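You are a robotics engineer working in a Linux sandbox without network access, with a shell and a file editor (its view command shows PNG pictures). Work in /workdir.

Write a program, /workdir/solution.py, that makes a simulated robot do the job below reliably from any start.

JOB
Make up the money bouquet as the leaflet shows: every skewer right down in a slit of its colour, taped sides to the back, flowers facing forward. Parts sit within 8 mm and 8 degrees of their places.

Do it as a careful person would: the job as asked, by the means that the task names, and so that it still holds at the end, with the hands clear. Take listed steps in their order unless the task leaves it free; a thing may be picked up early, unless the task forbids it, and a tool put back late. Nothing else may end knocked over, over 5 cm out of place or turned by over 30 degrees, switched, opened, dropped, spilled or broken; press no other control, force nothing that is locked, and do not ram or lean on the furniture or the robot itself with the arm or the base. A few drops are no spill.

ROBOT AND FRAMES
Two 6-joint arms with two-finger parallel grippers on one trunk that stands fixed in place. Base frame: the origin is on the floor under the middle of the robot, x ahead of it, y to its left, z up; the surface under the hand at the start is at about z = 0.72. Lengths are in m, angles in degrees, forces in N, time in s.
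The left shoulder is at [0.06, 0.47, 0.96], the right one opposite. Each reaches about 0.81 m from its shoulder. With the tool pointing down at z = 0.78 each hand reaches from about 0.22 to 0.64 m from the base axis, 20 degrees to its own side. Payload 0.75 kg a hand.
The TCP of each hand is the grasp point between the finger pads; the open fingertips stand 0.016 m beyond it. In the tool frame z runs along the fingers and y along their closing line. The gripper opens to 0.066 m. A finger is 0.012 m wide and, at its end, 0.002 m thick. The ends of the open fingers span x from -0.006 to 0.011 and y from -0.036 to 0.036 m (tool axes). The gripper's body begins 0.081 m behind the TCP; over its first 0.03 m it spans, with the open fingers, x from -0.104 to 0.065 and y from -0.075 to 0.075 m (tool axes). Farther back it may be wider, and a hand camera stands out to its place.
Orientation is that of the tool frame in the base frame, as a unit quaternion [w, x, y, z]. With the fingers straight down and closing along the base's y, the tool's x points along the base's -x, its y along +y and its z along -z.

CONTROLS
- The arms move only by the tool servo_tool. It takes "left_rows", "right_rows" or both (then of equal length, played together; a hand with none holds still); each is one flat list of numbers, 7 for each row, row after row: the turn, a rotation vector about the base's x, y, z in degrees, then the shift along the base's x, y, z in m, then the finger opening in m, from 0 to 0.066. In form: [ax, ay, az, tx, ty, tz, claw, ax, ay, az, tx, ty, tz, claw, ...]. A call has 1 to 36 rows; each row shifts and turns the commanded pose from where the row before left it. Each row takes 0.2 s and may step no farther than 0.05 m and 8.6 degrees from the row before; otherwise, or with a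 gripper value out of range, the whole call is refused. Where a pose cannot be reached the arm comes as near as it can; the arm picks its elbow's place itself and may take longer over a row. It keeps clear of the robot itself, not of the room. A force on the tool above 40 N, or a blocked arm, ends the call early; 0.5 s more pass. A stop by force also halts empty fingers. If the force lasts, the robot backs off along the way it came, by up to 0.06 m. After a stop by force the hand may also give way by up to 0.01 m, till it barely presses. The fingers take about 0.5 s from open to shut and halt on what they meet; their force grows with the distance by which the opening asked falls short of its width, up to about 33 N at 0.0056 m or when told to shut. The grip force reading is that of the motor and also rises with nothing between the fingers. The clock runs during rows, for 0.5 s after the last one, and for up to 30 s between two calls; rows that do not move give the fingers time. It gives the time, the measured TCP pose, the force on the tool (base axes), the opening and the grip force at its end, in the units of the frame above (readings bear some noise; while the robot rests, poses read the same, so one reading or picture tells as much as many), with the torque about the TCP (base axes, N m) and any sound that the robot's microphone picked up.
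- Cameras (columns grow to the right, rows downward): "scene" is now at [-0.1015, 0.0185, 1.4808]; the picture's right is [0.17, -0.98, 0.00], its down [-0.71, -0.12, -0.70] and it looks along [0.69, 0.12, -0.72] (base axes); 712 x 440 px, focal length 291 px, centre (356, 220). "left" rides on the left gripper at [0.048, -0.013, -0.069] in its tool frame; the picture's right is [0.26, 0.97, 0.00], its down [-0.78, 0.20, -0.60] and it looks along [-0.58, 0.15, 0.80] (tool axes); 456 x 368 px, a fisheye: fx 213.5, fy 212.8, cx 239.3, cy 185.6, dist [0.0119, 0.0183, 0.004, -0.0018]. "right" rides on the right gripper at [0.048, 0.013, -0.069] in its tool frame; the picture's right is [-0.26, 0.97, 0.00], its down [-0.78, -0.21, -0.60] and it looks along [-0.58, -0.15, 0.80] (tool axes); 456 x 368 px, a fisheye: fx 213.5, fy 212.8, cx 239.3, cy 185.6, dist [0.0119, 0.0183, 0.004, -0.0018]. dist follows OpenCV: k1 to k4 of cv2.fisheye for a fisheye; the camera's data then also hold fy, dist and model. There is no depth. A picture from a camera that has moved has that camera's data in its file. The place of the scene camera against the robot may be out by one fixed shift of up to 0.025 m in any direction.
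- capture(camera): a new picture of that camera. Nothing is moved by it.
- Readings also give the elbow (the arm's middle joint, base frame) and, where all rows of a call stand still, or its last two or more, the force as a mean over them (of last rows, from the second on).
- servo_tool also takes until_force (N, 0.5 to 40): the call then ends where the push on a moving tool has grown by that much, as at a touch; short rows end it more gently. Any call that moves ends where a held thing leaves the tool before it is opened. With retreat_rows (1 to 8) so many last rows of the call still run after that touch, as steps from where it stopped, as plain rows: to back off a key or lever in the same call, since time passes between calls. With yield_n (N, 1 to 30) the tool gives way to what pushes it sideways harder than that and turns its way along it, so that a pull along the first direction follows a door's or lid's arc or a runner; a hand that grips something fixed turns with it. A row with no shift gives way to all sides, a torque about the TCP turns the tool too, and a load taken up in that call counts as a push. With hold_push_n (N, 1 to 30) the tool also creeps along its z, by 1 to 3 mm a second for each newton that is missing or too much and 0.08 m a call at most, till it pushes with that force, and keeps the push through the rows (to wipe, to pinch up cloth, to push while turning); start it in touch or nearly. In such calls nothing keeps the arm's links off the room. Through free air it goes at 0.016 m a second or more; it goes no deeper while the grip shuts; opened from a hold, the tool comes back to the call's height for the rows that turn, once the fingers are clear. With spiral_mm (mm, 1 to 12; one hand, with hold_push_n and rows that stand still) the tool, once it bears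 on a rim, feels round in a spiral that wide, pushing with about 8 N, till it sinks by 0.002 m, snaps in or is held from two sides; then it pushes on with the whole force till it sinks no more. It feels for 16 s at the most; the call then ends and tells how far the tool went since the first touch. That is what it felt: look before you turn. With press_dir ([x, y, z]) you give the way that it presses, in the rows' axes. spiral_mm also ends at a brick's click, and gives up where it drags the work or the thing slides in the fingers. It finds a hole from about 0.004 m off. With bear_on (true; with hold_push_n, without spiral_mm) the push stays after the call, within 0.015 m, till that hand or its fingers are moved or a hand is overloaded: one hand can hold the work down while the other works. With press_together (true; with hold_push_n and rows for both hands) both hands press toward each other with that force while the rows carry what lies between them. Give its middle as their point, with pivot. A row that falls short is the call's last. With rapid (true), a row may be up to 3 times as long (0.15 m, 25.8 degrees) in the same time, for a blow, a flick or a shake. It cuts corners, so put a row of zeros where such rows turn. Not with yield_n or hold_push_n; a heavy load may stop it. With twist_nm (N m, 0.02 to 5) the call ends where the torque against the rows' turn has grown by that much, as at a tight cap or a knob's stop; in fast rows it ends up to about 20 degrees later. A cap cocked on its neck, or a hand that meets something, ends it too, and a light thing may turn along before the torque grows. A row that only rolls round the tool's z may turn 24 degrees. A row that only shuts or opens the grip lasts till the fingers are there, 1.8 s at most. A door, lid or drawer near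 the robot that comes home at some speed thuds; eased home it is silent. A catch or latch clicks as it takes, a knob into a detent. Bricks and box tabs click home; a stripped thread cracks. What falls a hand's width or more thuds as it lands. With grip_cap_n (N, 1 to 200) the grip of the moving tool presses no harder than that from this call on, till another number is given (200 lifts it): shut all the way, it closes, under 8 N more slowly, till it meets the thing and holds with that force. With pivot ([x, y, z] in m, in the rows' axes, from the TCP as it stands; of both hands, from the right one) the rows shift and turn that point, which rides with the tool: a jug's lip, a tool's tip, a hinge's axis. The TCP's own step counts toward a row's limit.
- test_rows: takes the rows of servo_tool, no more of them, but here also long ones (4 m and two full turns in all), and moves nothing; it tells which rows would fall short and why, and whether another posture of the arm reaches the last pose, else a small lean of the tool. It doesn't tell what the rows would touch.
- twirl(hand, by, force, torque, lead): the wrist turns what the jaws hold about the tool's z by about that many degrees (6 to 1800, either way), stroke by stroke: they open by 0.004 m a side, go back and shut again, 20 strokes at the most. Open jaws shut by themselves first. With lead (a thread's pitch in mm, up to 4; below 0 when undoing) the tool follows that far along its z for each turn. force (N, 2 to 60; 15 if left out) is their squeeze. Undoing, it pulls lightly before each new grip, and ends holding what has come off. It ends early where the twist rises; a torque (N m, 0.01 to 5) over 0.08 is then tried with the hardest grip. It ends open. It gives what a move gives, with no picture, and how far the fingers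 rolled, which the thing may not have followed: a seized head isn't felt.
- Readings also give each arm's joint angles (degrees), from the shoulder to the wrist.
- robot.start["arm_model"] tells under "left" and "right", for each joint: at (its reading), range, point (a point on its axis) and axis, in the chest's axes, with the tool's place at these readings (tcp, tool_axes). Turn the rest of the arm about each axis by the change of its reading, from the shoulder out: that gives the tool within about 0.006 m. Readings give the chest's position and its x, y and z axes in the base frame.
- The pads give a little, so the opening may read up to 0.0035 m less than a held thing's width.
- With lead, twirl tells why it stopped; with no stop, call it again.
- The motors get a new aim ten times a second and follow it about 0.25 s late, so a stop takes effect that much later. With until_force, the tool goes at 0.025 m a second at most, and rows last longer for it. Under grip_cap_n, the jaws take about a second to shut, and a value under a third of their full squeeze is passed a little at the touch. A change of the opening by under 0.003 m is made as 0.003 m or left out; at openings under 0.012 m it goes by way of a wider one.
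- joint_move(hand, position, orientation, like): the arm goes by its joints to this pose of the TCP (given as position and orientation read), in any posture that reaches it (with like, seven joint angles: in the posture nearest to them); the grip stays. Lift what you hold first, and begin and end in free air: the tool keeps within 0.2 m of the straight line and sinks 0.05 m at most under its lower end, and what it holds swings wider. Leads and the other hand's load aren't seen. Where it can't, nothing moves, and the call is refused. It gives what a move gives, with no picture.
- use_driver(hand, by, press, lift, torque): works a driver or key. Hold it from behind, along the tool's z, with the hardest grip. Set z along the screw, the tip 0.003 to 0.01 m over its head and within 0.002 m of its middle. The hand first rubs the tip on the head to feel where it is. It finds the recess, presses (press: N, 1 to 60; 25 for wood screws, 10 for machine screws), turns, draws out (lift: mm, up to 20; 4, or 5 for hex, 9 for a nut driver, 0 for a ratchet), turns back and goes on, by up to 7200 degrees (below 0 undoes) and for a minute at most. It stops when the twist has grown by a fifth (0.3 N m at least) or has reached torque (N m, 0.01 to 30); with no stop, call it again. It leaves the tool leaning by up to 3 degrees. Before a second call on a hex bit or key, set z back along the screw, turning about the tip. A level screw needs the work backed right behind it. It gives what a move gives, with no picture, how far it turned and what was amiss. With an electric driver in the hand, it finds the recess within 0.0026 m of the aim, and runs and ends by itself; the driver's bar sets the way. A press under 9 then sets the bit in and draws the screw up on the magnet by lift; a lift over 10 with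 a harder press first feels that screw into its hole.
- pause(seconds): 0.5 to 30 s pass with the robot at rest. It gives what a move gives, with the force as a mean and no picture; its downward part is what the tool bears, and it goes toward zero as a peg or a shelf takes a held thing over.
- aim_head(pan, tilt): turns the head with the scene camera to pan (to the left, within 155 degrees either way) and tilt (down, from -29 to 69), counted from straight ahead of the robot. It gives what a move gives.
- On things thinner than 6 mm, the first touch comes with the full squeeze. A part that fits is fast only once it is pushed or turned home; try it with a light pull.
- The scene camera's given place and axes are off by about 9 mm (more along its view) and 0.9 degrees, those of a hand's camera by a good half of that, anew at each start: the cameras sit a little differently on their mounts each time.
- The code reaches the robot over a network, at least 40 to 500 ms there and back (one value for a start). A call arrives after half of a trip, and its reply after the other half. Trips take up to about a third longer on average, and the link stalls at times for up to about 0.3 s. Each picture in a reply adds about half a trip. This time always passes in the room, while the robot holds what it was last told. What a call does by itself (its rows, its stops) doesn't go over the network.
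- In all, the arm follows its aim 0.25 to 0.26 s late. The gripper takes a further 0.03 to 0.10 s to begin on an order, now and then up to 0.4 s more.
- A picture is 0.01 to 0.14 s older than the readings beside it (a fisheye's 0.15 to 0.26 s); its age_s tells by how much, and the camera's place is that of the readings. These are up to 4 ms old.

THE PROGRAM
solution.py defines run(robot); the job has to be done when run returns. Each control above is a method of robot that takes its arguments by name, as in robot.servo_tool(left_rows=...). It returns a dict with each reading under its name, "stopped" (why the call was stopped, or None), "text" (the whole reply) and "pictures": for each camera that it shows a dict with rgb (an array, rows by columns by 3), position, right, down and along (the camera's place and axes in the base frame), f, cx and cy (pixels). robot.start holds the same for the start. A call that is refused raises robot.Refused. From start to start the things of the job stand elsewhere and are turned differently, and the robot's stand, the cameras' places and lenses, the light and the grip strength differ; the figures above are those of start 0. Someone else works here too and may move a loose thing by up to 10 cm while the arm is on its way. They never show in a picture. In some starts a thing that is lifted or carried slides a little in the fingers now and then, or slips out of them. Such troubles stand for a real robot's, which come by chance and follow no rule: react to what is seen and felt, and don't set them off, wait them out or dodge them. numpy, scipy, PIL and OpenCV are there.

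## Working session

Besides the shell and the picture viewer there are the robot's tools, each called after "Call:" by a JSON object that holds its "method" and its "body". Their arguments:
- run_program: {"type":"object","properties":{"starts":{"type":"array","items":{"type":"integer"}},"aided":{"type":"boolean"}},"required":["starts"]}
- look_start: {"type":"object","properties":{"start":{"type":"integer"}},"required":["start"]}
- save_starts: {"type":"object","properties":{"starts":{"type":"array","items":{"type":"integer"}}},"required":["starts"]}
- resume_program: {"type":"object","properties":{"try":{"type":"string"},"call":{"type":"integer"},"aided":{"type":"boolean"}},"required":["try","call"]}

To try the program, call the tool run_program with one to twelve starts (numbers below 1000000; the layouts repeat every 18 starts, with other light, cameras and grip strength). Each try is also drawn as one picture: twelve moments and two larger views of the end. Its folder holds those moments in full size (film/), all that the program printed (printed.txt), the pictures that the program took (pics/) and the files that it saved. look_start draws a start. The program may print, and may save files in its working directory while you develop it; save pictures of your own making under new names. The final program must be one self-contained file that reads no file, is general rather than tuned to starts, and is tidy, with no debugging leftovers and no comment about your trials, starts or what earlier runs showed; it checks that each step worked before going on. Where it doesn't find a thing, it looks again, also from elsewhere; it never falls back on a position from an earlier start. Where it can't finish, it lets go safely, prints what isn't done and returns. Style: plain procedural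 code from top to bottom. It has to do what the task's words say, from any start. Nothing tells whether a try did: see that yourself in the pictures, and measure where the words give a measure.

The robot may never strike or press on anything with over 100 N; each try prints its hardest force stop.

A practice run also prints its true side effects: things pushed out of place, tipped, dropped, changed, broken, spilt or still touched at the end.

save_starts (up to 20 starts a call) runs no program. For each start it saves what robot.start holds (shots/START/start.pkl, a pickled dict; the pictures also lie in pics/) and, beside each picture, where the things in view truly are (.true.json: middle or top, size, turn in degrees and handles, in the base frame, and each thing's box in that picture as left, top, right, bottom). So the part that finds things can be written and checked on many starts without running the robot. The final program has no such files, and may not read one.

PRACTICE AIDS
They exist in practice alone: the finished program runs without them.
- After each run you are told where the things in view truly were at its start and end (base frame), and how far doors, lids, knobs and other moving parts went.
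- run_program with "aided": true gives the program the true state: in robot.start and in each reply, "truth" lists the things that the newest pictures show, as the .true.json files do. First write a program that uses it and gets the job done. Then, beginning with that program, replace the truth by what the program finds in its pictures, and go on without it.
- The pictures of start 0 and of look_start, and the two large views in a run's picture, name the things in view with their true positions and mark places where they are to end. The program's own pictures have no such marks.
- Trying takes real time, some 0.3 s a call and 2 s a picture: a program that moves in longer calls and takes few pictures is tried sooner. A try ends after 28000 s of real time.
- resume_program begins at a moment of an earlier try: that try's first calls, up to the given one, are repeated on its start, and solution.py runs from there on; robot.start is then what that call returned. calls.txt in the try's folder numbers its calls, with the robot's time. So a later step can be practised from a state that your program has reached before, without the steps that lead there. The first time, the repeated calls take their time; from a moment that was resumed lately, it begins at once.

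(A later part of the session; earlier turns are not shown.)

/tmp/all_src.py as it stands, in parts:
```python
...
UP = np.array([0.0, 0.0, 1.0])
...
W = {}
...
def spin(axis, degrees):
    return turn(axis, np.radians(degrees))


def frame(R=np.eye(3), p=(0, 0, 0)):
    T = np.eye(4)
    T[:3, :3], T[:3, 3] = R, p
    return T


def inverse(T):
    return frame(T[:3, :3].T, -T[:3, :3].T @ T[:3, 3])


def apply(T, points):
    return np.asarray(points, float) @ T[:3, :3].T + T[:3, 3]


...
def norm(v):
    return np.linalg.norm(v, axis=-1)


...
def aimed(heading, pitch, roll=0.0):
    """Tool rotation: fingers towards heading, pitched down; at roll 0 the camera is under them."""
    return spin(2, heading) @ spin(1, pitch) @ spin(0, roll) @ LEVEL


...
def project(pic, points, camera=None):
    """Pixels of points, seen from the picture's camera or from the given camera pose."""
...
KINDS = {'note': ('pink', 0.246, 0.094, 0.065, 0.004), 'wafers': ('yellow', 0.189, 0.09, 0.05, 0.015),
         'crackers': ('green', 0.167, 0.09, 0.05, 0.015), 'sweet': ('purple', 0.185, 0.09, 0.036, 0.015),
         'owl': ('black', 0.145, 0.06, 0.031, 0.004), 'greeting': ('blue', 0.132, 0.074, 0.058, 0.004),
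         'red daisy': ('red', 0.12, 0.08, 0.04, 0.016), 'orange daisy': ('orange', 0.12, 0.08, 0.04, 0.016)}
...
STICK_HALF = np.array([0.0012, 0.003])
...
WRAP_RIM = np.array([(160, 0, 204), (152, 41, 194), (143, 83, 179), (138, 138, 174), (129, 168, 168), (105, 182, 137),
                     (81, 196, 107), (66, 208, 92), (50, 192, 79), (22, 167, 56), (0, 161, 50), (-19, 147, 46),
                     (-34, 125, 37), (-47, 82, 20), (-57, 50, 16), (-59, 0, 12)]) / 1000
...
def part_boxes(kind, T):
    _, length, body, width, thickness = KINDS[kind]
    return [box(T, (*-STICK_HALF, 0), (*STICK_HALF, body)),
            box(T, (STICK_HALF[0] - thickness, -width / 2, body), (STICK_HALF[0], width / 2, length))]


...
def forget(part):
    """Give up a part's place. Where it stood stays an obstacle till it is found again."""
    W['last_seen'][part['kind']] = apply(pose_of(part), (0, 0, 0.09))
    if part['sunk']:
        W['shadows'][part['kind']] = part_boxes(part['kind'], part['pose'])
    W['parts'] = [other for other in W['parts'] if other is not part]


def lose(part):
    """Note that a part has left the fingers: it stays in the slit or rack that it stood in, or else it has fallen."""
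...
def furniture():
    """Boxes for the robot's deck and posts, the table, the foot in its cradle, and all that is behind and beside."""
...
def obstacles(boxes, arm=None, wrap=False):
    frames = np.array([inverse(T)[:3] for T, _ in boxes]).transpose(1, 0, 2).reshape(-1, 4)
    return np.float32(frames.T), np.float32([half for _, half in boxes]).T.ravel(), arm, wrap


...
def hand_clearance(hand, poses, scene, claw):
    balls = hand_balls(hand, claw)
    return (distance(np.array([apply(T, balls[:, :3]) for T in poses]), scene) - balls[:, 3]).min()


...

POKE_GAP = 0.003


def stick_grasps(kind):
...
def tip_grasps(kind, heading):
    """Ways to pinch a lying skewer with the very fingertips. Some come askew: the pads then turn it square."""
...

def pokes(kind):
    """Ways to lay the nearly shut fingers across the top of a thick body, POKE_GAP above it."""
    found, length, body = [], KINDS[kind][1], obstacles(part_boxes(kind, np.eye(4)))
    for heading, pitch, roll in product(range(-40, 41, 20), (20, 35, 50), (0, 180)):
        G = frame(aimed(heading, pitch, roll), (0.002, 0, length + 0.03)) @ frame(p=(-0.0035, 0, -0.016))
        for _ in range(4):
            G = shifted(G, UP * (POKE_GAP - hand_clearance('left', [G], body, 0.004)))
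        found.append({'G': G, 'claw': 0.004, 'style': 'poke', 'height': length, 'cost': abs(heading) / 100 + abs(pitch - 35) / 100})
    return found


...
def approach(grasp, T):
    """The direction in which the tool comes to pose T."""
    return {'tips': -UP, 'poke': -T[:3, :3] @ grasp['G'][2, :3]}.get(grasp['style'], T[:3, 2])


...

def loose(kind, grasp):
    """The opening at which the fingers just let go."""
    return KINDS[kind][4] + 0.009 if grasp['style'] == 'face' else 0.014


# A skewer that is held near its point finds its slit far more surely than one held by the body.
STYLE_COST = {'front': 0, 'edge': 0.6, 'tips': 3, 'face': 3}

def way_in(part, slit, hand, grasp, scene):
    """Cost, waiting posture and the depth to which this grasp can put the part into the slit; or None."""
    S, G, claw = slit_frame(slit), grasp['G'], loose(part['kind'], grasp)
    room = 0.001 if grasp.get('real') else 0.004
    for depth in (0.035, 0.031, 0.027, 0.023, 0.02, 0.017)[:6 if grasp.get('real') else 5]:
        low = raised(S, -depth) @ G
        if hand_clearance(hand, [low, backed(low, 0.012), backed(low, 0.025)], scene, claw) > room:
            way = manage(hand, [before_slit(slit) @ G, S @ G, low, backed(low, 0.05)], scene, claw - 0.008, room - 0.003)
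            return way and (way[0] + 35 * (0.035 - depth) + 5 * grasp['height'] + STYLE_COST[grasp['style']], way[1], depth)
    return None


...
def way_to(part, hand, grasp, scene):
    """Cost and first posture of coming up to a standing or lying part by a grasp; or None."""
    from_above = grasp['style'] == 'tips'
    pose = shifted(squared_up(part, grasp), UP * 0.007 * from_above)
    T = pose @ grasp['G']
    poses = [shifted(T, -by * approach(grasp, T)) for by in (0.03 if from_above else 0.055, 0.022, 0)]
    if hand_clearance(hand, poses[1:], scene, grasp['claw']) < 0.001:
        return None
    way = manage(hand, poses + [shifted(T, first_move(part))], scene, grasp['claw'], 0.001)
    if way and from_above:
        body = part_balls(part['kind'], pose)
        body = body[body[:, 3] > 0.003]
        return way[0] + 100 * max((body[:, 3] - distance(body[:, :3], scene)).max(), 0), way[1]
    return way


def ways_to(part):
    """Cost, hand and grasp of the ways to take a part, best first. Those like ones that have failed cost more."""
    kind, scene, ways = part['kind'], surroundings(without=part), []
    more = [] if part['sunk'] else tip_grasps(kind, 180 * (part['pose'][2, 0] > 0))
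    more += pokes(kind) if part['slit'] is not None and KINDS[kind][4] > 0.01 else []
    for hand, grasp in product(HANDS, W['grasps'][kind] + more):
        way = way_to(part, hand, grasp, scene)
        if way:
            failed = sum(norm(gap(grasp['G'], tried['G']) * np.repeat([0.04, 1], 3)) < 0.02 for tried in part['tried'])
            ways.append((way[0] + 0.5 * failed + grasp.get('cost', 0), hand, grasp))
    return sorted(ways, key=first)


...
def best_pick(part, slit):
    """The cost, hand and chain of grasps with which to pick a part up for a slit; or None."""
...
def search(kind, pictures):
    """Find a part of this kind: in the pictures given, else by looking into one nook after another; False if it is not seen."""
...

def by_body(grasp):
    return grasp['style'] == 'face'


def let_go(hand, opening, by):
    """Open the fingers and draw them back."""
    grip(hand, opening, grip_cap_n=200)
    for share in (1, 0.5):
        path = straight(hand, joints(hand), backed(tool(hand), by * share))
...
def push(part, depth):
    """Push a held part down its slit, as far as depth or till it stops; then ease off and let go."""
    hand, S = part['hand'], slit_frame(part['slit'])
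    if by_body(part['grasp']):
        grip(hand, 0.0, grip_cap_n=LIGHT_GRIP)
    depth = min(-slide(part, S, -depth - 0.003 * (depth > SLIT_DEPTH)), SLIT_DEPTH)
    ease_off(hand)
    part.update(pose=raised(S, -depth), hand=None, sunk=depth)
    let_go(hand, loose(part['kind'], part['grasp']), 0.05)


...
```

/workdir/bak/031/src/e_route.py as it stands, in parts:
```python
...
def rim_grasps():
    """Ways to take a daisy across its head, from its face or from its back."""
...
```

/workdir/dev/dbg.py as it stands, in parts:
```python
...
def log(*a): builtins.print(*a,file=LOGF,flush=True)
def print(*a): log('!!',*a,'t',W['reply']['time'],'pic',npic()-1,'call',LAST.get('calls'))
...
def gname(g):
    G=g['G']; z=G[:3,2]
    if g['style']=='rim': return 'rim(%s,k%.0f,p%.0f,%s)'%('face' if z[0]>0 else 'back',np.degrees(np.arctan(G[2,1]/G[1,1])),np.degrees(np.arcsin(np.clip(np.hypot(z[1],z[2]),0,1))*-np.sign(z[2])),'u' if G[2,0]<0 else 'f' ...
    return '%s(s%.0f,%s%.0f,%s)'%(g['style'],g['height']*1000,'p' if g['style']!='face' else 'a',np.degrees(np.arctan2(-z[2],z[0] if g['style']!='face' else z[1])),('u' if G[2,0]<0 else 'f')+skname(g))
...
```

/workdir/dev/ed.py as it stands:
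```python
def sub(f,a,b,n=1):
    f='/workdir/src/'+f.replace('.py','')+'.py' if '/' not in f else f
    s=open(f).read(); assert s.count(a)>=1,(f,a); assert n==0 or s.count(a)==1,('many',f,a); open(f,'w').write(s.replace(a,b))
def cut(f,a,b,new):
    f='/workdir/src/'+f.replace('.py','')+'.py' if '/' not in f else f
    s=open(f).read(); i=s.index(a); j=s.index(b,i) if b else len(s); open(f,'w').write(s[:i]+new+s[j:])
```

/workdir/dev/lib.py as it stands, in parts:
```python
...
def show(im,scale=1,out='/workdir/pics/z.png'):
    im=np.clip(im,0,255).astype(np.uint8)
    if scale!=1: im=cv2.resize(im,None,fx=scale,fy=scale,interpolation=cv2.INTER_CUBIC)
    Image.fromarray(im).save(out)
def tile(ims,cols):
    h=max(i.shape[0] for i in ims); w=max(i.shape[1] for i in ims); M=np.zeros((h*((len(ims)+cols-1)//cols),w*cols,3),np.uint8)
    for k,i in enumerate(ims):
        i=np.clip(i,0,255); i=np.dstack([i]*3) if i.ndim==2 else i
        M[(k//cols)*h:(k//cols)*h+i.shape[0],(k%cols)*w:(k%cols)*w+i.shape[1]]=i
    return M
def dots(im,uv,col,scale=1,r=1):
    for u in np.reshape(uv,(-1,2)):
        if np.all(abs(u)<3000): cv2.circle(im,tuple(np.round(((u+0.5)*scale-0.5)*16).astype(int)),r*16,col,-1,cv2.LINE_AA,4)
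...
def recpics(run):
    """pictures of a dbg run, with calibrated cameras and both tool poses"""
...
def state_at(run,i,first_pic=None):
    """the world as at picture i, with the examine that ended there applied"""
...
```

View /workdir/pics/z.png

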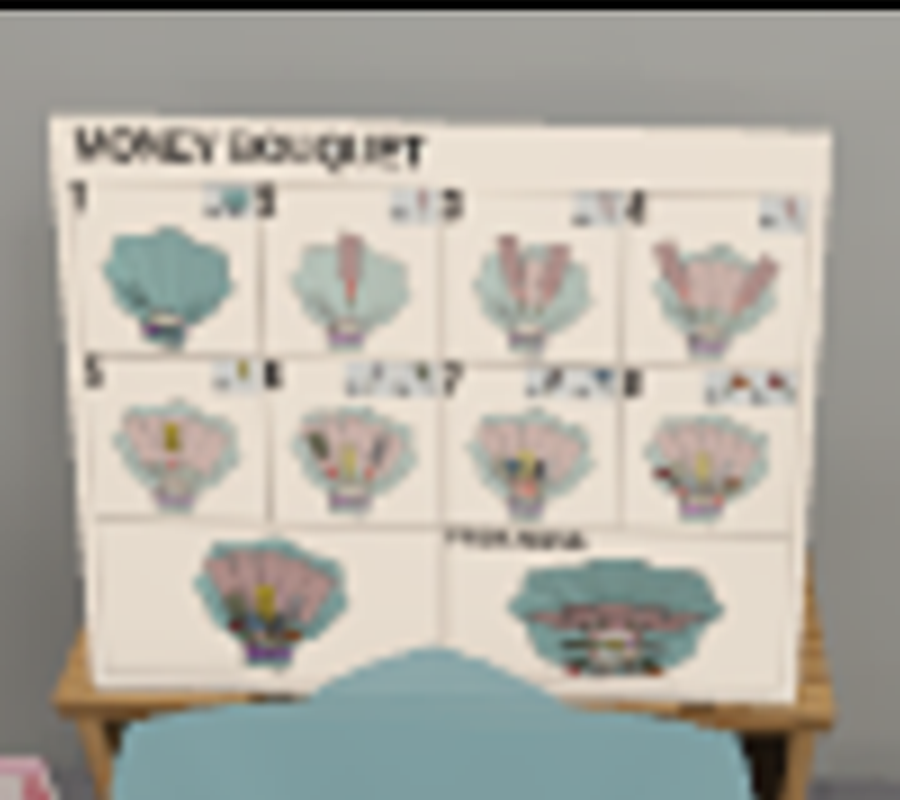

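```bash
cd /workdir && ls bak; grep -l "'rim'" -r bak | head -20; grep -l "rim(" runs/*/log.txt | tr '\n' ' '; grep -h -A4 "PICK.*rim(" runs/*/log.txt | cut -c1-150 | head -50; sed -n '80,120p' dev/lib.py | cut -c1-300
```

```text
026
031
035
036
038
039
040
041
bak/031/src/i_handle.py
bak/031/src/e_route.py
runs/031_start11/log.txt runs/031_start6/log.txt runs/031_start7/log.txt runs/031_start8/log.txt  PICK red daisy ('right', np.float64(5.0), 'rim(face,k-45,p-48,u) > face(s100,a120,f)')
  grip r 0.0345 13.2
STOPPED 2609.4 servo_tool stopped in row 4 (right hand): the held thing left the tool; the commanded pose is now the measured one [] call 1430
!! red slit: it has slipped out of the fingers t 2612.9 pic 191 call 1433
  loose red daisy 0 pic 191
--
 PICK red daisy ('right', np.float64(5.5), 'rim(face,k-30,p-48,u) > face(s100,a120,f)')
  grip r 0.0348 13.2
STOPPED 2691.7 servo_tool stopped in row 10 (right hand): the held thing left the tool; the commanded pose is now the measured one [] call 1468
!! red slit: it has slipped out of the fingers t 2695.1 pic 198 call 1471
  loose red daisy 0 pic 198
--
 PICK red daisy ('right', np.float64(5.1), 'rim(face,k-30,p-48,u) > face(s100,a120,f)')
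  glance r True pic 206 rot [-0.1  0.1] tip [-2.5  0.9  6.4] sd 2.1 1.0 3 true-est [-6.2 -0.  -3.3] tilt 90/90 yaw -85
  grip r 0.0 0.0
!! red slit: the fingers closed on nothing t 2779.8 pic 206 call 1510
  examine l False pic 207-210 207x 209x 210x rot [-2.2 12.7] tip [-21.   -3.9   2.9] sd 5.6 0.7 3 true-est [-11.2 -46.   -3.3] tilt 90/90 yaw -41
--
 PICK red daisy ('left', np.float64(5.0), 'rim(face,k-30,p32,f)')
  glance l True pic 218 rot [-0.1 -0.1] tip [3.5 0.9 0.8] sd 1.3 1.5 3 true-est [ 0.8 -3.5  2.3] tilt 90/90 yaw -41
  grip l 0.0394 13.5
 PUT l rim(face,k-30,p32,f) call 1562
  examine r True pic 219-221 219x rot [4.2 3.8] tip [-3.8  7.7 -0.8] sd 0.5 1.5 33 true-est [ 1.  -2.1 -1.2] tilt 33/34 yaw -92
--
 PICK red daisy ('right', np.float64(5.3), 'rim(back,k45,p-16,f) > face(s100,a60,u)')
  glance r True pic 164 rot [-0.4  0.1] tip [-1.  -0.8  1.3] sd 1.4 1.2 3 true-est [-1.6  1.9  0.5] tilt 90/90 yaw 1
  home r [ 2.9 -0.   1.3]
  grip r 0.04 13.4
 PASS r rim(back,k45,p-16,f) > face(s100,a60,u) call 1230
--
 PICK red daisy ('left', np.float64(6.2), 'rim(back,k45,p16,f) > edge(s18,p-60,u) > face(s100,a120,f)')
  grip l 0.0401 12.5
 PASS l rim(back,k45,p17,f) > edge(s18,p-60,u) call 1380
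  examine r True pic 236-238 236x rot [-0.8 -0.3] tip [-0.9 -1.4 -0.2] sd 0.3 0.4 33 true-est [ 2.4 -0.5  1.2] tilt 84/84 yaw 47
  grip r 0.0048 32.7
--
 PICK red daisy ('right', np.float64(5.1), 'rim(back,k-15,p0,f) > face(s100,a120,f)')
  glance r True pic 141 rot [-0.   0.1] tip [-0.3  0.   0.2] sd 1.2 1.2 3 true-est [ 2.5 -0.7  1.1] tilt 84/84 yaw -130
  grip r 0.0406 13.2
 PASS r rim(back,k-15,p-0,f) > face(s100,a120,f) call 1047
  examine l True pic 142-143 rot [0.1 0. ] tip [ 1.6  0.2 -5.3] sd 0.3 1.0 33 true-est [0.1 1.1 2.5] tilt 46/46 yaw 159
    tr={}
    for p in P[::-1]:
        for t in p['extra'].get('truth') or []:
            if 'carton' not in t['name']: tr[t['name'],tuple(np.round(t['centre'],2)) if 'note' in t['name'] else 0]=t
    foot=[t for t in tr.values() if t['name'].startswith('wrapped')][0]['centre']; off=W['plate'][:3,3]-(foot[0]-0.049,foot[1],0.797)
    parts=[q for q in map(true_part,tr.values()) if q]
    for q in parts: q['pose']=shifted(q['pose'],off)
    return parts

def grasps(k): return stick_grasps(k)+face_grasps(k)

def state_at(run,i,first_pic=None):
    """the world as at picture i, with the examine that ended there applied"""
    P=recpics(run); REC,w=pickle.load(open('/workdir/runs/%s/rec.pkl'%run,'rb')); e=P[i]['extra']
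    W.update(parts=e['parts'],motors=e['motors'],plate=e['plate'],reply={h+'_opening':e['claws'][h] for h in HANDS},shadows={},bound_for={h:[] for h in HANDS}); W.pop('routes',None)
    W['grasps']={k:grasps(k) for k in KINDS}
    F=[r for r in REC if r[0]=='find' and (first_pic or i)<=r[1]<=i]; kind,G=F[-1][4],F[-1][3]
    part=min((q for q in e['parts'] if q['kind']==kind),key=lambda q:norm(pose_of(q)[:3,3]-G[:3,3]))
    set_pose(part,fit_stick(kind,G,[(r[2][:3,3],r[8]) for r in F if r[8]],F[-1][6]/3,F[-1][7]/3)[0])
    return part
```

```bash
cd /workdir && grep -n -A16 "^def rim_grasps" bak/031/src/e_route.py; for s in 11 6 7 8; do echo == $s; awk '/CHECK.*slit 10/{p=1} p' runs/031_start$s/log.txt | grep -E "PICK|grip|STOPPED|!!|SLIT|PASS|PUT|examine.*rot" | cut -c1-135 | head -24; done
```

```text
31:def rim_grasps():
32-    """Ways to take a daisy across its head, from its face or from its back."""
33-    found = []
34-    for heading, askew, pitch, roll in product((0, 180), range(-45, 46, 15), range(-48, 49, 16), (0, 180)):
35-        G = frame(spin(0, askew) @ aimed(heading, pitch, roll), (-0.003 if heading else -0.012, 0, 0.1))
36-        found.append({'G': G @ frame(p=(-0.0035, 0, -0.0095)), 'claw': 0.058, 'style': 'rim', 'height': 0.1})
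37-    return found
38-
39-
40-def grasps(kind):
41-    return stick_grasps(kind) + face_grasps(kind) + (rim_grasps() if 'daisy' in kind else [])
42-
43-
44-def tip_grasps(kind):
45-    """Ways to pinch, with the very fingertips, a skewer that lies flat on something."""
46-    found = []
47-    for height, heading, pitch, roll in product(np.arange(0.015, KINDS[kind][2] - 0.02, 0.008), (0, 180), range(-50, 51, 10), (0, 180)):
== 11
  examine r True pic 173-174 rot [-0.  0.] tip [ 0.3  1.  -0.6] sd 0.6 0.6 33 true-est [ 3.8 -3.7  3.4] tilt 90/90 yaw -169
 PICK red daisy ('right', np.float64(5.1), 'edge(s58,p-160,f) > face(s100,a120,f)')
  grip r 0.0048 26.9
 PASS r edge(s58,p-160,f) > face(s100,a120,f) call 1333
  examine l True pic 175-176 rot [-0.3 -1.7] tip [ 6.3 -0.4  5.2] sd 0.5 0.8 32 true-est [ 5.4 -4.  -2.5] tilt 62/61 yaw 153
  grip l 0.0147 12.7
 PUT l face(s100,a119,f) call 1359
  examine r True pic 177-178 rot [0.2 2.4] tip [-3.9 -3.2 -1.9] sd 0.5 0.9 23 true-est [ 4.7 -0.3 -0.9] tilt 37/37 yaw -100
STOPPED 2506.9 servo_tool stopped in row 5 (left hand): the held thing left the tool; the commanded pose is now the measured one [] cal
!! red slit: it has slipped out of the fingers t 2510.3 pic 182 call 1384
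  examine l True pic 190-191 rot [-0.  0.] tip [-1.1 -0.4 -1. ] sd 0.5 0.5 33 true-est [1.4 1.4 0.8] tilt 90/90 yaw -104
 PICK red daisy ('right', np.float64(5.0), 'rim(face,k-45,p-48,u) > face(s100,a120,f)')
  grip r 0.0345 13.2
STOPPED 2609.4 servo_tool stopped in row 4 (right hand): the held thing left the tool; the commanded pose is now the measured one [] ca
!! red slit: it has slipped out of the fingers t 2612.9 pic 191 call 1433
  examine l True pic 197-198 rot [-0.1 -0.1] tip [ 4.1  0.8 -0.7] sd 0.4 0.6 33 true-est [-0.2 -4.6  3.7] tilt 90/89 yaw -88
 PICK red daisy ('right', np.float64(5.5), 'rim(face,k-30,p-48,u) > face(s100,a120,f)')
  grip r 0.0348 13.2
STOPPED 2691.7 servo_tool stopped in row 10 (right hand): the held thing left the tool; the commanded pose is now the measured one [] c
!! red slit: it has slipped out of the fingers t 2695.1 pic 198 call 1471
  examine l True pic 204-205 rot [-0.8 -0.3] tip [-2.1 -0.3 -0.9] sd 0.4 0.9 33 true-est [ 0.1  1.3 -0.9] tilt 90/90 yaw -85
 PICK red daisy ('right', np.float64(5.1), 'rim(face,k-30,p-48,u) > face(s100,a120,f)')
  grip r 0.0 0.0
!! red slit: the fingers closed on nothing t 2779.8 pic 206 call 1510
== 6
  examine r True pic 162-163 rot [ 0.2 -0.1] tip [ 4.6  0.9 -8.9] sd 0.8 0.6 33 true-est [-1.3  0.6 -0.4] tilt 90/90 yaw 1
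 PICK red daisy ('right', np.float64(5.3), 'rim(back,k45,p-16,f) > face(s100,a60,u)')
  grip r 0.04 13.4
 PASS r rim(back,k45,p-16,f) > face(s100,a60,u) call 1230
STOPPED 2470.6 servo_tool stopped in row 22 (right hand): the held thing left the tool; the commanded pose is now the measured one [] c
!! red slit: it has slipped out of the fingers t 2474.3 pic 164 call 1234
  examine r True pic 169-170 rot [0. 0.] tip [-4.   1.7  6.1] sd 1.0 1.0 33 true-est [-4.4 -1.2  5.5] tilt 90/90 yaw 87
 PICK red daisy None
!! red slit: there is no way to pick it up t 2521.0 pic 170 call 1256
  examine r True pic 171-174 rot [0.2 0.5] tip [ 1.1  1.5 -0.6] sd 0.6 0.6 3333 true-est [-3.8  0.   4. ] tilt 90/89 yaw 87
 PICK red daisy None
!! red slit: there is no way to pick it up t 2551.8 pic 174 call 1272
  examine r True pic 175-176 rot [0.5 0.1] tip [ 0.3 -0.3  0.4] sd 0.5 1.0 33 true-est [-4.2 -0.8  3.6] tilt 90/89 yaw 87
 PICK red daisy None
!! red slit: there is no way to pick it up t 2565.8 pic 176 call 1279
  examine r True pic 177-180 rot [-1.  0.] tip [-1.  -0.8 -0.7] sd 0.5 0.6 3333 true-est [-3.6 -0.5  4.5] tilt 90/89 yaw 87
 PICK red daisy None
!! red slit: there is no way to pick it up t 2585.1 pic 180 call 1292
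  examine r True pic 181-182 rot [ 0.1 -0.9] tip [ 0.7  0.5 -0.8] sd 0.5 0.8 33 true-est [-2.7 -0.2  4.7] tilt 90/90 yaw 87
 PICK red daisy None
!! red slit: there is no way to pick it up t 2598.8 pic 182 call 1299
  examine r True pic 183-184 rot [0.2 0. ] tip [-0.   0.2 -0.2] sd 0.5 0.7 33 true-est [-2.4 -0.1  4.7] tilt 90/90 yaw 87
 PICK red daisy None
!! red slit: there is no way to pick it up t 2613.1 pic 184 call 1306
== 7
  examine r True pic 234-235 rot [-0.   0.2] tip [-1.5  0.   3.3] sd 0.7 0.5 33 true-est [ 0.9 -1.6  2.2] tilt 90/90 yaw -178
 PICK red daisy ('left', np.float64(6.2), 'rim(back,k45,p16,f) > edge(s18,p-60,u) > face(s100,a120,f)')
  grip l 0.0401 12.5
 PASS l rim(back,k45,p17,f) > edge(s18,p-60,u) call 1380
  examine r True pic 236-238 236x rot [-0.8 -0.3] tip [-0.9 -1.4 -0.2] sd 0.3 0.4 33 true-est [ 2.4 -0.5  1.2] tilt 84/84 yaw 47
  grip r 0.0048 32.7
 PASS r edge(s18,p-60,u) > face(s100,a120,f) call 1403
!! red slit: no free way for the right arm t 2879.2 pic 238 call 1406
 PASS r edge(s18,p-60,u) > face(s100,a120,f) call 1406
  examine l True pic 239-241 239x rot [-0.8  1. ] tip [ 1.2 -1.2 -3.5] sd 0.3 0.8 23 true-est [3.5 1.1 1.2] tilt 54/53 yaw -24
  grip l 0.0147 13.0
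 PUT l face(s100,a120,f) call 1434
  examine r True pic 242-243 rot [-0.1  1. ] tip [-1.2  2.1 -5. ] sd 1.0 1.0 23 true-est [-2.   0.1  3.8] tilt 39/39 yaw -99
STOPPED 2991.3 servo_tool stopped in row 28 (right hand): the arm was blocked (hand on something outside); the commanded pose is now th
  examine r True pic 244-249 248x 249x rot [1.2 0.6] tip [-2.   3.6  6.4] sd 0.8 1.0 2322 true-est [10.5 14.7 -6.9] tilt 24/38 yaw -90
!! red slit: it is no longer in the hand t 3111.5 pic 269 call 1539
!! red slit: the red daisy is nowhere to be seen t 3296.2 pic 288 call 1617
STOPPED 3335.4 servo_tool stopped in row 16 (left hand): the held thing left the tool; the commanded pose is now the measured one [] ca
!! red slit: the red daisy is nowhere to be seen t 3478.0 pic 308 call 1695
!! red slit: the red daisy is nowhere to be seen t 3723.5 pic 340 call 1808
== 8
  examine r True pic 139-140 rot [-0.1  1.6] tip [ 0.2 -0.2 -0.8] sd 0.8 1.1 33 true-est [ 2.4 -0.5  0.9] tilt 84/84 yaw -130
 PICK red daisy ('right', np.float64(5.1), 'rim(back,k-15,p0,f) > face(s100,a120,f)')
  grip r 0.0406 13.2
 PASS r rim(back,k-15,p-0,f) > face(s100,a120,f) call 1047
  examine l True pic 142-143 rot [0.1 0. ] tip [ 1.6  0.2 -5.3] sd 0.3 1.0 33 true-est [0.1 1.1 2.5] tilt 46/46 yaw 159
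  grip l 0.0151 14.0
 PUT l face(s100,a120,f) call 1066
  examine r True pic 144-146 144x rot [ 0.7 -1.3] tip [-2.5  0.3  4.8] sd 0.9 0.8 33 true-est [ 5.6  1.  -1.4] tilt 40/40 yaw -101
  examine r True pic 147-151 147x rot [ 0.1 -0.1] tip [ 0.5  0.7 -0.2] sd 1.0 0.7 3333 true-est [ 4.7  0.7 -1.3] tilt 39/39 yaw -100
  examine r True pic 152-155 152x rot [-0.3  1. ] tip [-0.7  1.5 -0. ] sd 0.5 3.0 222 true-est [ 3.7 -1.5 -0.3] tilt 39/39 yaw -99
SLIT 10 done
  examine r False pic 157-160 157x 159x 160x rot [-13.8  -0.3] tip [  2.  -32.1  -6.2] sd 6.0 1.3 3 true-est [-11.5  14.6   2.2] tilt 9
!! orange slit: it is not where it was t 2272.2 pic 160 call 1140
  examine r True pic 166-167 rot [1.2 2.6] tip [ 0.   1.1 -2.3] sd 0.5 0.6 33 true-est [ 3.7 -2.3 -0.1] tilt 90/92 yaw 91
 PICK orange daisy ('left', np.float64(4.8), 'edge(s18,p-180,u) > face(s100,a75,u)')
  grip l 0.0049 22.9
 PASS l edge(s18,p180,u) > face(s100,a75,u) call 1176
  examine r True pic 169-170 rot [0.8 2.9] tip [-3.1 -0.4  2.5] sd 0.4 0.6 33 true-est [-1.   1.7 -0.1] tilt 61/62 yaw 27
  grip r 0.0148 13.7
 PUT r face(s100,a75,u) call 1197
  examine l True pic 171-173 171x rot [-0.8  1.8] tip [-1.8  2.2 -3.4] sd 0.4 0.9 32 true-est [ 1.8 -0.4  0.3] tilt 38/38 yaw -78
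  examine l True pic 174-175 rot [-0.1 -0.2] tip [ 1.  -0.5  0. ] sd 0.3 2.0 22 true-est [ 0.8 -0.   0.9] tilt 40/40 yaw -77
  examine l True pic 176-177 rot [ 0.2 -0.1] tip [1.  0.7 0. ] sd 0.3 3.0 22 true-est [1.  0.  0.4] tilt 40/39 yaw -77
SLIT 11 done
```

```bash
cd /workdir && python3 - <<'E'
import glob,re
for f in sorted(glob.glob('runs/03[4-9]*/log.txt')+glob.glob('runs/04*/log.txt')):
    L=open(f).read().split('\n'); out=[]
    for i,l in enumerate(L):
        m=re.search(r"PICK (.*) \('(.).*'(tips\S*)",l)
        if m:
            res=''
            for k in L[i+1:i+14]:
                if 'grip' in k and not res: res=k.split()[2]
                elif 'grip' in k: res+=' OK'; break
                if k.startswith('!!'): res+=' '+k.split(': ')[1][:22]; break
                if 'enter' in k: res+=' OK'; break
            out.append('%s %s %s'%(m[1][:3],m[3][4:].strip("')"),res))
    if out: print(f[5:-8].replace('_start','/'),' | '.join(out))
E
```

```text
035/12 red (s23,p-20,u<0,0>  no free way for the ri | red (s47,p-30,u<0,0>  the hand met something | red (s63,p-20,u<0,0> 0.0 the fingers closed on  | red (s63,p-20,f<0,0>  the hand met something | red (s31,p-10,f<0,0>  the hand met something | red (s15,p-0,u<0,0> 0.0048 OK
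035/24 red (s63,p170,f<0,0> 0.0049 OK | red (s63,p140,f<32,0> 0.0049 OK | ora (s15,p-150,u<0,0> 0.0049 OK
035/25 red (s63,p160,u<0,-18> 0.0047 OK | ora (s55,p-40,u<15,0> 0.0051 it has moved in the fi
035/28 ora (s39,p-180,u<0,0> 0.005 OK
035/29 swe (s15,p-30,u<0,0> 0.0047 no free way for the ri
036/31 not (s23,p20,f<0,0>  it is no longer where 
036/36 not (s71,p40,f<-15,0> 0.0 the fingers closed on 
036/38 red (s31,p170,f<0,0> 0.005 OK
036/40 ora (s55,p170,u<0,0> 0.0047 OK
039/61 red (s31,p-180,u<0,-18> 0.0038 OK | ora (s63,p-40,u<15,0>  no free way for the ri | ora (s63,p-40,u<15,0>  no free way for the ri | ora (s63,p-40,u<15,0> 0.0048 it has slipped out of  | ora (s63,p-40,u<15,0>  no free way for the ri | ora (s63,p-40,u<15,0> 0.0048 no free way for the ri
039/62 not (s71,p-10,u<0,0> 0.0 the fingers closed on  | not (s55,p-10,f<0,0> 0.0049 OK | not (s15,p170,f<0,0> 0.0049 no free way for the ri | not (s15,p170,u<0,0> 0.0049 OK | not (s15,p-140,f<32,0> 0.0 the fingers closed on  | not (s39,p160,f<0,18> 0.0053 OK
039/63 not (s31,p170,u<-15,0> 0.0056 OK
039/64 not (s39,p170,u<0,0> 0.0049 OK | ora (s55,p160,f<15,0> 0.0049 OK
039/69 swe (s39,p20,f<-15,0> 0.005 OK
039/70 not (s15,p-30,u<0,0> 0.0048 OK
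039/71 not (s15,p140,f<0,0> 0.0 the fingers closed on  | not (s23,p150,u<0,0> 0.0049 OK
039/78 swe (s15,p-150,u<-15,0> 0.0 the fingers closed on  | swe (s63,p-180,f<-15,0> 0.0053 the grasp is out of re | swe (s71,p170,u<0,0> 0.0048 OK | red (s63,p170,f<0,0> 0.0048 it has slipped out of 
040/79 red (s63,p160,u<0,-18> 0.0047 OK
040/80 red (s15,p170,f<0,0> 0.0049 OK
040/96 red (s63,p170,f<0,0> 0.0049 OK
042/115 red (s63,p160,u<0,-18> 0.0048 OK | ora (s63,p-40,u<15,0> 0.005 it has slipped out of  | ora (s55,p-40,u<15,0> 0.0046 it has slipped out of 
042/116 red (s15,p170,f<0,0>  the hand met something | red (s15,p170,u<0,0> 0.0049 OK
```

```bash
cd /workdir && cut -c1-420 dev/dbg.py
```

```text
# ---- development wrappers
import builtins, pickle, time, copy
np.set_printoptions(precision=1, suppress=True, linewidth=200)
LAST={}; T0=time.time(); LIMIT=1e9
LOGF=open('log.txt','w'); REC=[]
def log(*a): builtins.print(*a,file=LOGF,flush=True)
def print(*a): log('!!',*a,'t',W['reply']['time'],'pic',npic()-1,'call',LAST.get('calls'))
def npic(): return sum(r[0]=='pic' for r in REC)
class Enough(Exception): pass
_follow=follow
def follow(hand,path,step=0.03,**o):
    b=joints(hand); ok=_follow(hand,path,step,**o); r=W['reply']
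    REC.append(('move',hand,b,path[-1],W['command'][hand],W['motors'][hand],W['way'][hand].copy(),W['offset'][hand].copy(),r[hand+'_force'],r[hand+'_torque'],ok))
    T=forward(hand,path[-1])
    if W.get('verbose',0) or not ok: log('  mv',hand[0],'t',r['time'],'to',T[:3,3]*1000,'err',(tool(hand)[:3,3]-T[:3,3])*1000,np.degrees(rotvec(tool(hand)[:3,:3]@T[:3,:3].T)),'F',r[hand+'_force'],'w',r[hand+'_opening'],'' if ok else 'STOP')
    return ok
_picture=picture
def picture(name):
    p=_picture(name); p['index']=npic()
    REC.append(('pic',name,p['camera'].copy(),{h:tool(h) for h in HANDS},dict(claws={h:W['reply'][h+'_opening'] for h in HANDS},motors={h:W['motors'][h].copy() for h in HANDS},truth=LAST.get('truth'),parts=copy.deepcopy(W.get('parts')),plate=W.get('plate'),time=W['reply']['time'],call=LAST['calls'])))
    return p
def dump(): pickle.dump((REC,{k:v for k,v in W.items() if k not in('robot','reply','grasps')}),open('rec.pkl','wb'))
class Spy:
    def __init__(s,r): s.r=r; s.start=r.start; s.Refused=r.Refused
    def call(s,k,a):
        if time.time()-T0>LIMIT: raise Enough()
        try: return getattr(s.r,k)(**a)
        except s.Refused as e: log('REFUSED',k,str(e)[:300]); raise
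    def __getattr__(s,k):
        def f(**a):
            r=s.call(k,a); LAST['calls']=LAST.get('calls',0)+1
            if k=='capture':
                LAST['truth']=r.get('truth')
                for t in LAST['truth'] or []:
                    if t['name'].startswith('wrapped'): LAST.setdefault('foot',t['centre'])
            if r.get('sound'): log('SOUND',r.get('time'),r['sound'],'call',LAST['calls'])
            if r.get('stopped') or any('out of reach' in x for x in r): log('STOPPED',r.get('time'),k,r.get('stopped'),[r[x] for x in r if 'out of reach' in x],'call',LAST['calls'])
            return r
        return f
real_run=run
def run(robot):
    try: experiment(Spy(robot))
    except Enough: log('time limit')
    except Exception:
        import traceback; log(traceback.format_exc())
    finally: checkpoint('end'); dump()
NAMES={'banknote':'note','yellow w':'wafers','green cr':'crackers','purple sweet on':'sweet','black ow':'owl','blue gre':'greeting','red silk':'red daisy','orange s':'orange daisy'}
def kind_of(t): return next((v for k,v in NAMES.items() if t['name'].startswith(k) and 'carton' not in t['name']),None)
def frame_off():
    f=LAST.get('foot'); return W['plate'][:3,3]-(f[0]-0.049,f[1],0.797) if f is not None else np.zeros(3)
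def middle(kind): _,L,b,w,th=KINDS[kind]; return np.array((0.0012-th/2,0,L/2))
def nearest_truth(part):
    tr=[t for t in (LAST.get('truth') or []) if kind_of(t)==part['kind']]; c=apply(pose_of(part),middle(part['kind']))
    return min(tr,key=lambda t:norm(t['centre']-c),default=None)
def vs_truth(part):
    t=nearest_truth(part); T=pose_of(part)
    if not t: return 'no truth'
    return 'true-est %s tilt %d/%.0f yaw %d'%((t['centre']+frame_off()-apply(T,middle(part['kind'])))*1000,t['tilt'],np.degrees(np.arccos(T[2,2])),t['yaw'])
def true_in_slit(part,slit):
    t=nearest_truth(part)
    return 'TRUE %s tilt %d/%.0f'%((apply(inverse(slit_frame(slit)),t['centre']+frame_off())-middle(part['kind']))*1000,t['tilt'],np.degrees(np.arccos(slit_frame(slit)[2,2]))) if t else ''
def gname(g):
    G=g['G']; z=G[:3,2]
    if g['style']=='rim': return 'rim(%s,k%.0f,p%.0f,%s)'%('face' if z[0]>0 else 'back',np.degrees(np.arctan(G[2,1]/G[1,1])),np.degrees(np.arcsin(np.clip(np.hypot(z[1],z[2]),0,1))*-np.sign(z[2])),'u' if G[2,0]<0 else 'f')
    return '%s(s%.0f,%s%.0f,%s)'%(g['style'],g['height']*1000,'p' if g['style']!='face' else 'a',np.degrees(np.arctan2(-z[2],z[0] if g['style']!='face' else z[1])),('u' if G[2,0]<0 else 'f')+skname(g))
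def skname(g): return '' if 'skew' not in g or g.get('real') else '<%.0f,%.0f>'%tuple(np.degrees(rotvec(g['skew'][:3,:3]))[[0,2]])
def checkpoint(tag=''):
    n=LAST.get('calls',0); REC.append(('check',n,copy.deepcopy({k:v for k,v in W.items() if k not in('robot','reply','grasps')}),copy.deepcopy(LAST.get('foot')))); log('CHECK',n,tag,'t',W['reply']['time'],'real %.0f cpu %.0f'%(time.time()-T0,time.process_time()),'pic',npic())
def wrap(name,after=None,before=None):
    f=globals()[name]
    def g(*a,**k):
        if before: before(*a,**k)
        r=f(*a,**k)
        if after: after(r,*a,**k)
        return r
    globals()[name]=g
wrap('find_stick',lambda r,pic,T,kind,span,reach,swing: REC.append(('find',pic['index'],pic['camera'].copy(),T.copy(),kind,span,reach,swing,r)) or FITS.append('' if r else '%dx'%pic['index']))
FITS=[]
def after_fit(r,kind,T,s,*a):
    d=gap(T,r[0]); LAST['fit']='rot %s tip %s sd %.1f %.1f %s'%(np.degrees(d[:2]),d[3:]*1000,r[1]*1000,r[2]*1000,''.join(str(len(ways)) for _,ways in s))
wrap('fit_stick',after_fit)
def fresh_fit(*a,**k): FITS.clear(); LAST['fit']=''; LAST['p0']=npic()
wrap('examine',lambda r,part,hand,*a,**k: log('  examine',hand[0],r,'pic %d-%d'%(LAST['p0'],npic()-1),*filter(None,FITS),LAST['fit'],vs_truth(part)),fresh_fit)
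wrap('glance',lambda r,part,hand,*a,**k: log('  glance',hand[0],r,'pic',npic()-1,LAST['fit'],vs_truth(part)),fresh_fit)
wrap('seen_depth',lambda r,part,hand,eyes: log('  depth',hand[0],r and round(r*1000,1),'pic',npic()-1,LAST['fit'],true_in_slit(part,part['slit'])),fresh_fit)
wrap('grip',lambda r,hand,o,**k: o<0.001 and not k and log('  grip',hand[0],r,W['reply'][hand+'_gripper_force']))
TIPS=[]
wrap('tip_in',lambda r,slit,part: TIPS.append(r*1000))
wrap('peck',lambda r,part,slit,aim: log('  enter',r,*[t-np.r_[aim,0]*1000 for t in TIPS],'call',LAST['calls']),lambda *a: TIPS.clear())
wrap('gone_in',lambda r,part,slit: log('  in_mouth',r,'call',LAST['calls'],true_in_slit(part,slit) if by_body(part['grasp']) and part['sunk'] else ''))
GL=[]
wrap('follow',lambda r,hand,*a,**k: held(hand) and GL.append(pose_of(held(hand))[:3,3]))
wrap('slide',lambda r,part,mouth,goal: log('  slide to %.0f:'%(goal*1000),*['%.0f'%(apply(inverse(mouth),p)[2]*1000) for p in GL],'aside',apply(inverse(mouth),pose_of(part)[:3,3])[:2]*1000),lambda *a: GL.clear())
wrap('step_aside',None,lambda hand: log('  step_aside',hand[0],'call',LAST['calls']))
wrap('home_in',lambda r,hand,*a,**k: norm(r)>0.002 and log('  home',hand[0],r*1000))
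wrap('best_pick',lambda r,part,slit: log(' PICK',part['kind'],r and (r[1],round(float(r[0]),1),' > '.join(map(gname,r[2])))))
wrap('pass_on',None,lambda part,takes: log(' PASS',part['hand'][0],gname(as_held(part)),'>',gname(takes),'call',LAST['calls']))
wrap('put_in',None,lambda part,slit: log(' PUT',part['hand'][0],gname(as_held(part)),'call',LAST['calls']))
wrap('take',None,lambda part,hand,grasp,lightly=False: lightly and log(' PRESS',hand[0],gname(grasp),'call',LAST['calls']))
wrap('find_in_hand',lambda r,part: log('  find_in_hand',r,vs_truth(part)))
wrap('loose_parts',lambda r,pics,kind: log('  loose',kind,len(pics),*['%.2f %s'%(q,(apply(T,(0,0,0.1))-W['plate'][:3,3])*1000) for q,T in r[:2]],'pic',npic()-1))
wrap('settle_pose',lambda r,pics,kind,T: log('  settle',r is not None and ('down' if r[2,0]>0 else 'UP','roll %.0f body %.2f'%(np.degrees(np.arcsin(r[2,1])),body_match(kind,r,pics,True)),vs_truth(dict(kind=kind,hand=None,pose=r)))))
wrap('add_part',lambda r,kind,T,sunk: log('  add',kind,(T[:3,3]-W['plate'][:3,3])*1000))
wrap('survey',lambda r,p: log('racks',*[np.r_[apply(inverse(W['plate']),T[:3,3])-h,apply(inverse(W['plate']),T[:3,3])+h][[0,1,3,4]]*1000 for T,h in W['racks']]),lambda p: log('plate',W['plate'][:3,3]*1000,'off',frame_off()*1000,len(p),'offsets',*[np.degrees(W['offset'][h]) for h in HANDS]))
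wrap('fill',lambda r,slit: log('SLIT',slit,'done' if r else 'FAILED'),lambda slit: checkpoint('slit %d'%slit))
_by=by_joints
def by_joints(hand,q):
    b=joints(hand); t=W['reply']['time']; ok=_by(hand,q)
    if not ok or abs(joints(hand)-q).max()>0.04: log('  jm',hand[0],ok,'%.1fs'%(W['reply']['time']-t),np.degrees(q-b),'err',np.degrees(joints(hand)-q),W['reply']['stopped'])
    return ok
```

```bash
cd /workdir && python3 - <<'E'
exec(open('dev/ed.py').read())
sub('e_route','''def pokes(kind):''','''def rim_grasps(kind, heading):
    """Ways to take a lying daisy across its round head, with the fingertips just clear of what it lies on."""
    _, length, _, width, thickness = KINDS[kind]
    found, stem, down = [], obstacles(part_boxes(kind, np.eye(4))[:1]), aimed(heading, 0)[:, 2]
    middle = np.array([STICK_HALF[0] - thickness / 2, 0, length - width / 2])
    for around, pitch, roll in product(range(0, 360, 15), (5, 20, 32, 44, 55), (0, 180)):
        R = spin(0, around) @ aimed(heading, pitch, roll)
        slant = R[:, 2] * (0, 1, 1)
        G = frame(R, middle + 0.01 * slant + (thickness / 2 - 0.0025 - 0.0065 * norm(slant)) * down) @ frame(p=-FINGER_END)
        if hand_clearance('left', [G], stem, width) > 0.008:
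            found.append({'G': G, 'claw': width + 0.02, 'style': 'rim', 'height': middle[2], 'cost': 1 + (pitch / 60) ** 2})
    return found


def pokes(kind):''')
sub('e_route',"POKE_GAP = 0.003\n","POKE_GAP = 0.003\nFINGER_END = np.array([0.0035, 0, 0.016])\n")
sub('e_route',"@ frame(p=(-0.0035, 0, -0.016))","@ frame(p=-FINGER_END)")
sub('e_route',"{'tips': -UP, 'poke'","{'tips': -UP, 'rim': -UP, 'poke'")
sub('e_route',"""def loose(kind, grasp):
    \"\"\"The opening at which the fingers just let go.\"\"\"
    return KINDS[kind][4] + 0.009 if grasp['style'] == 'face' else 0.014
""","""def by_body(grasp):
    return grasp['style'] in ('face', 'rim')


def loose(grasp):
    \"\"\"The opening at which the fingers just let go.\"\"\"
    return grasp['claw'] - 0.013 if by_body(grasp) else 0.014
""")
sub('e_route',"loose(part['kind'], grasp)","loose(grasp)")
sub('i_handle',"loose(part['kind'], part['grasp'])","loose(part['grasp'])")
sub('i_handle',"def by_body(grasp):\n    return grasp['style'] == 'face'\n\n\n","")
sub('e_route',"'tips': 3, 'face': 3}","'tips': 3, 'face': 3, 'rim': 6}")
sub('e_route',"from_above = grasp['style'] == 'tips'","from_above = grasp['style'] in ('tips', 'rim')")
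sub('e_route',"    if way and from_above:","    if way and 'skew' in grasp:")
sub('e_route',"""    more = [] if part['sunk'] else tip_grasps(kind, 180 * (part['pose'][2, 0] > 0))
    more += pokes(kind) if part['slit'] is not None and KINDS[kind][4] > 0.01 else []
""","""    if part['sunk']:
        more = pokes(kind) if part['slit'] is not None and KINDS[kind][4] > 0.01 else []
    else:
        heading = 180 * (part['pose'][2, 0] > 0)
        more = tip_grasps(kind, heading) + (rim_grasps(kind, heading) if 'daisy' in kind else [])
""")
for f in ('dev/dbg.py','dev/lib.py'):
    sub('/workdir/'+f,"np.degrees(np.arctan(G[2,1]/G[1,1])),np.degrees(np.arcsin(np.clip(np.hypot(z[1],z[2]),0,1))*-np.sign(z[2])),'u' if G[2,0]<0 else 'f')","np.degrees(np.arctan2(z[1],-z[2])),np.degrees(np.arcsin(np.clip(np.hypot(z[1],z[2]),0,1))),'u' if G[0,0]*z[0]>0 else 'f')")
E
grep -n "loose(\|'style'\]" src/*.py | cut -c1-150
cat > dev/e14.py <<'E'
exec(open('/workdir/dev/lib.py').read())
for i,j in ((160,159),(179,178)):
    part=state_at('042_start115',i,j); print(apply(inverse(W['plate'])@part['pose'],[(0,0,0),(0,0,0.1)]).ravel()*1000)
    t=time.time(); ways=ways_to(part); print(len(ways),time.time()-t,[(round(c,1),h[0],gname(g)) for c,h,g in ways[:6]])
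    r=best_pick(part,11); print(r and (r[0],r[1],[gname(g) for g in r[2]]))
E
OPENBLAS_NUM_THREADS=1 python3 dev/e14.py
```

```text
src/e_route.py:81:    return {'tips': -UP, 'rim': -UP, 'poke': -T[:3, :3] @ grasp['G'][2, :3]}.get(grasp['style'], T[:3, 2])
src/e_route.py:131:    return grasp['style'] in ('face', 'rim')
src/e_route.py:134:def loose(grasp):
src/e_route.py:145:    S, G, claw = slit_frame(slit), grasp['G'], loose(grasp)
src/e_route.py:151:            return way and (way[0] + 35 * (0.035 - depth) + 5 * grasp['height'] + STYLE_COST[grasp['style']], way[1], depth)
src/e_route.py:164:    from_above = grasp['style'] in ('tips', 'rim')
src/i_handle.py:20:    heading, short = approach(grasp, T), 0.005 * (grasp['style'] == 'tips')
src/i_handle.py:24:    if grasp['style'] == 'poke':
src/i_handle.py:213:    let_go(hand, loose(part['grasp']), 0.05)
[ 127.47 -233.51  -74.98  175.87 -146.    -74.98]
3 1.1527507305145264 [(np.float64(3.3), 'r', 'tips(s55,p-40,u)<15,0>'), (np.float64(3.4), 'r', 'tips(s63,p-40,u)<15,0>'), (np.float64(3.9), 'r', 'tips(s47,p-30,f)<15,0>')]
(np.float64(8.965553339133354), 'right', ['tips(s63,p-40,u)<15,0>', 'edge(s18,p-160,u)', 'face(s100,a75,u)'])
[ 160.08 -235.99  -62.75  126.37 -141.84  -62.47]
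0 1.1257073879241943 []
None
```

```bash
cd /workdir && cat > dev/e15.py <<'E'
exec(open('/workdir/dev/lib.py').read())
P=recpics('042_start115')
def edges(T,h):
    out=[]
    for ax in range(3):
        for s in product((-1,1),repeat=2):
            p=np.zeros((150,3)); p[:,ax]=np.linspace(-h[ax],min(h[ax],-h[ax]+0.6),150); o=[i for i in range(3) if i!=ax]; p[:,o]=np.array(s)*h[o]; out.append(apply(T,p))
    return np.concatenate(out)
ims=[]
for i in (159,161,162,163,164,165,166,172,173):
    p=P[i]; im=(255*(p['rgb']/255)**0.7).astype(np.uint8).copy()
    for b in furniture()[5:6]+W['racks']+furniture()[4:5]: dots(im,project(p,edges(*b)),(255,255,0),1,0)
    dots(im,project(p,apply(W['plate'],WRAP_RIM*(1,-1,1))),(255,0,0),1,2)
    cv2.putText(im,str(i),(5,20),0,0.6,(255,255,0),2); ims.append(im)
show(tile(ims,3),1.1)
E
OPENBLAS_NUM_THREADS=1 python3 dev/e15.py
```

```text
(no output)
```

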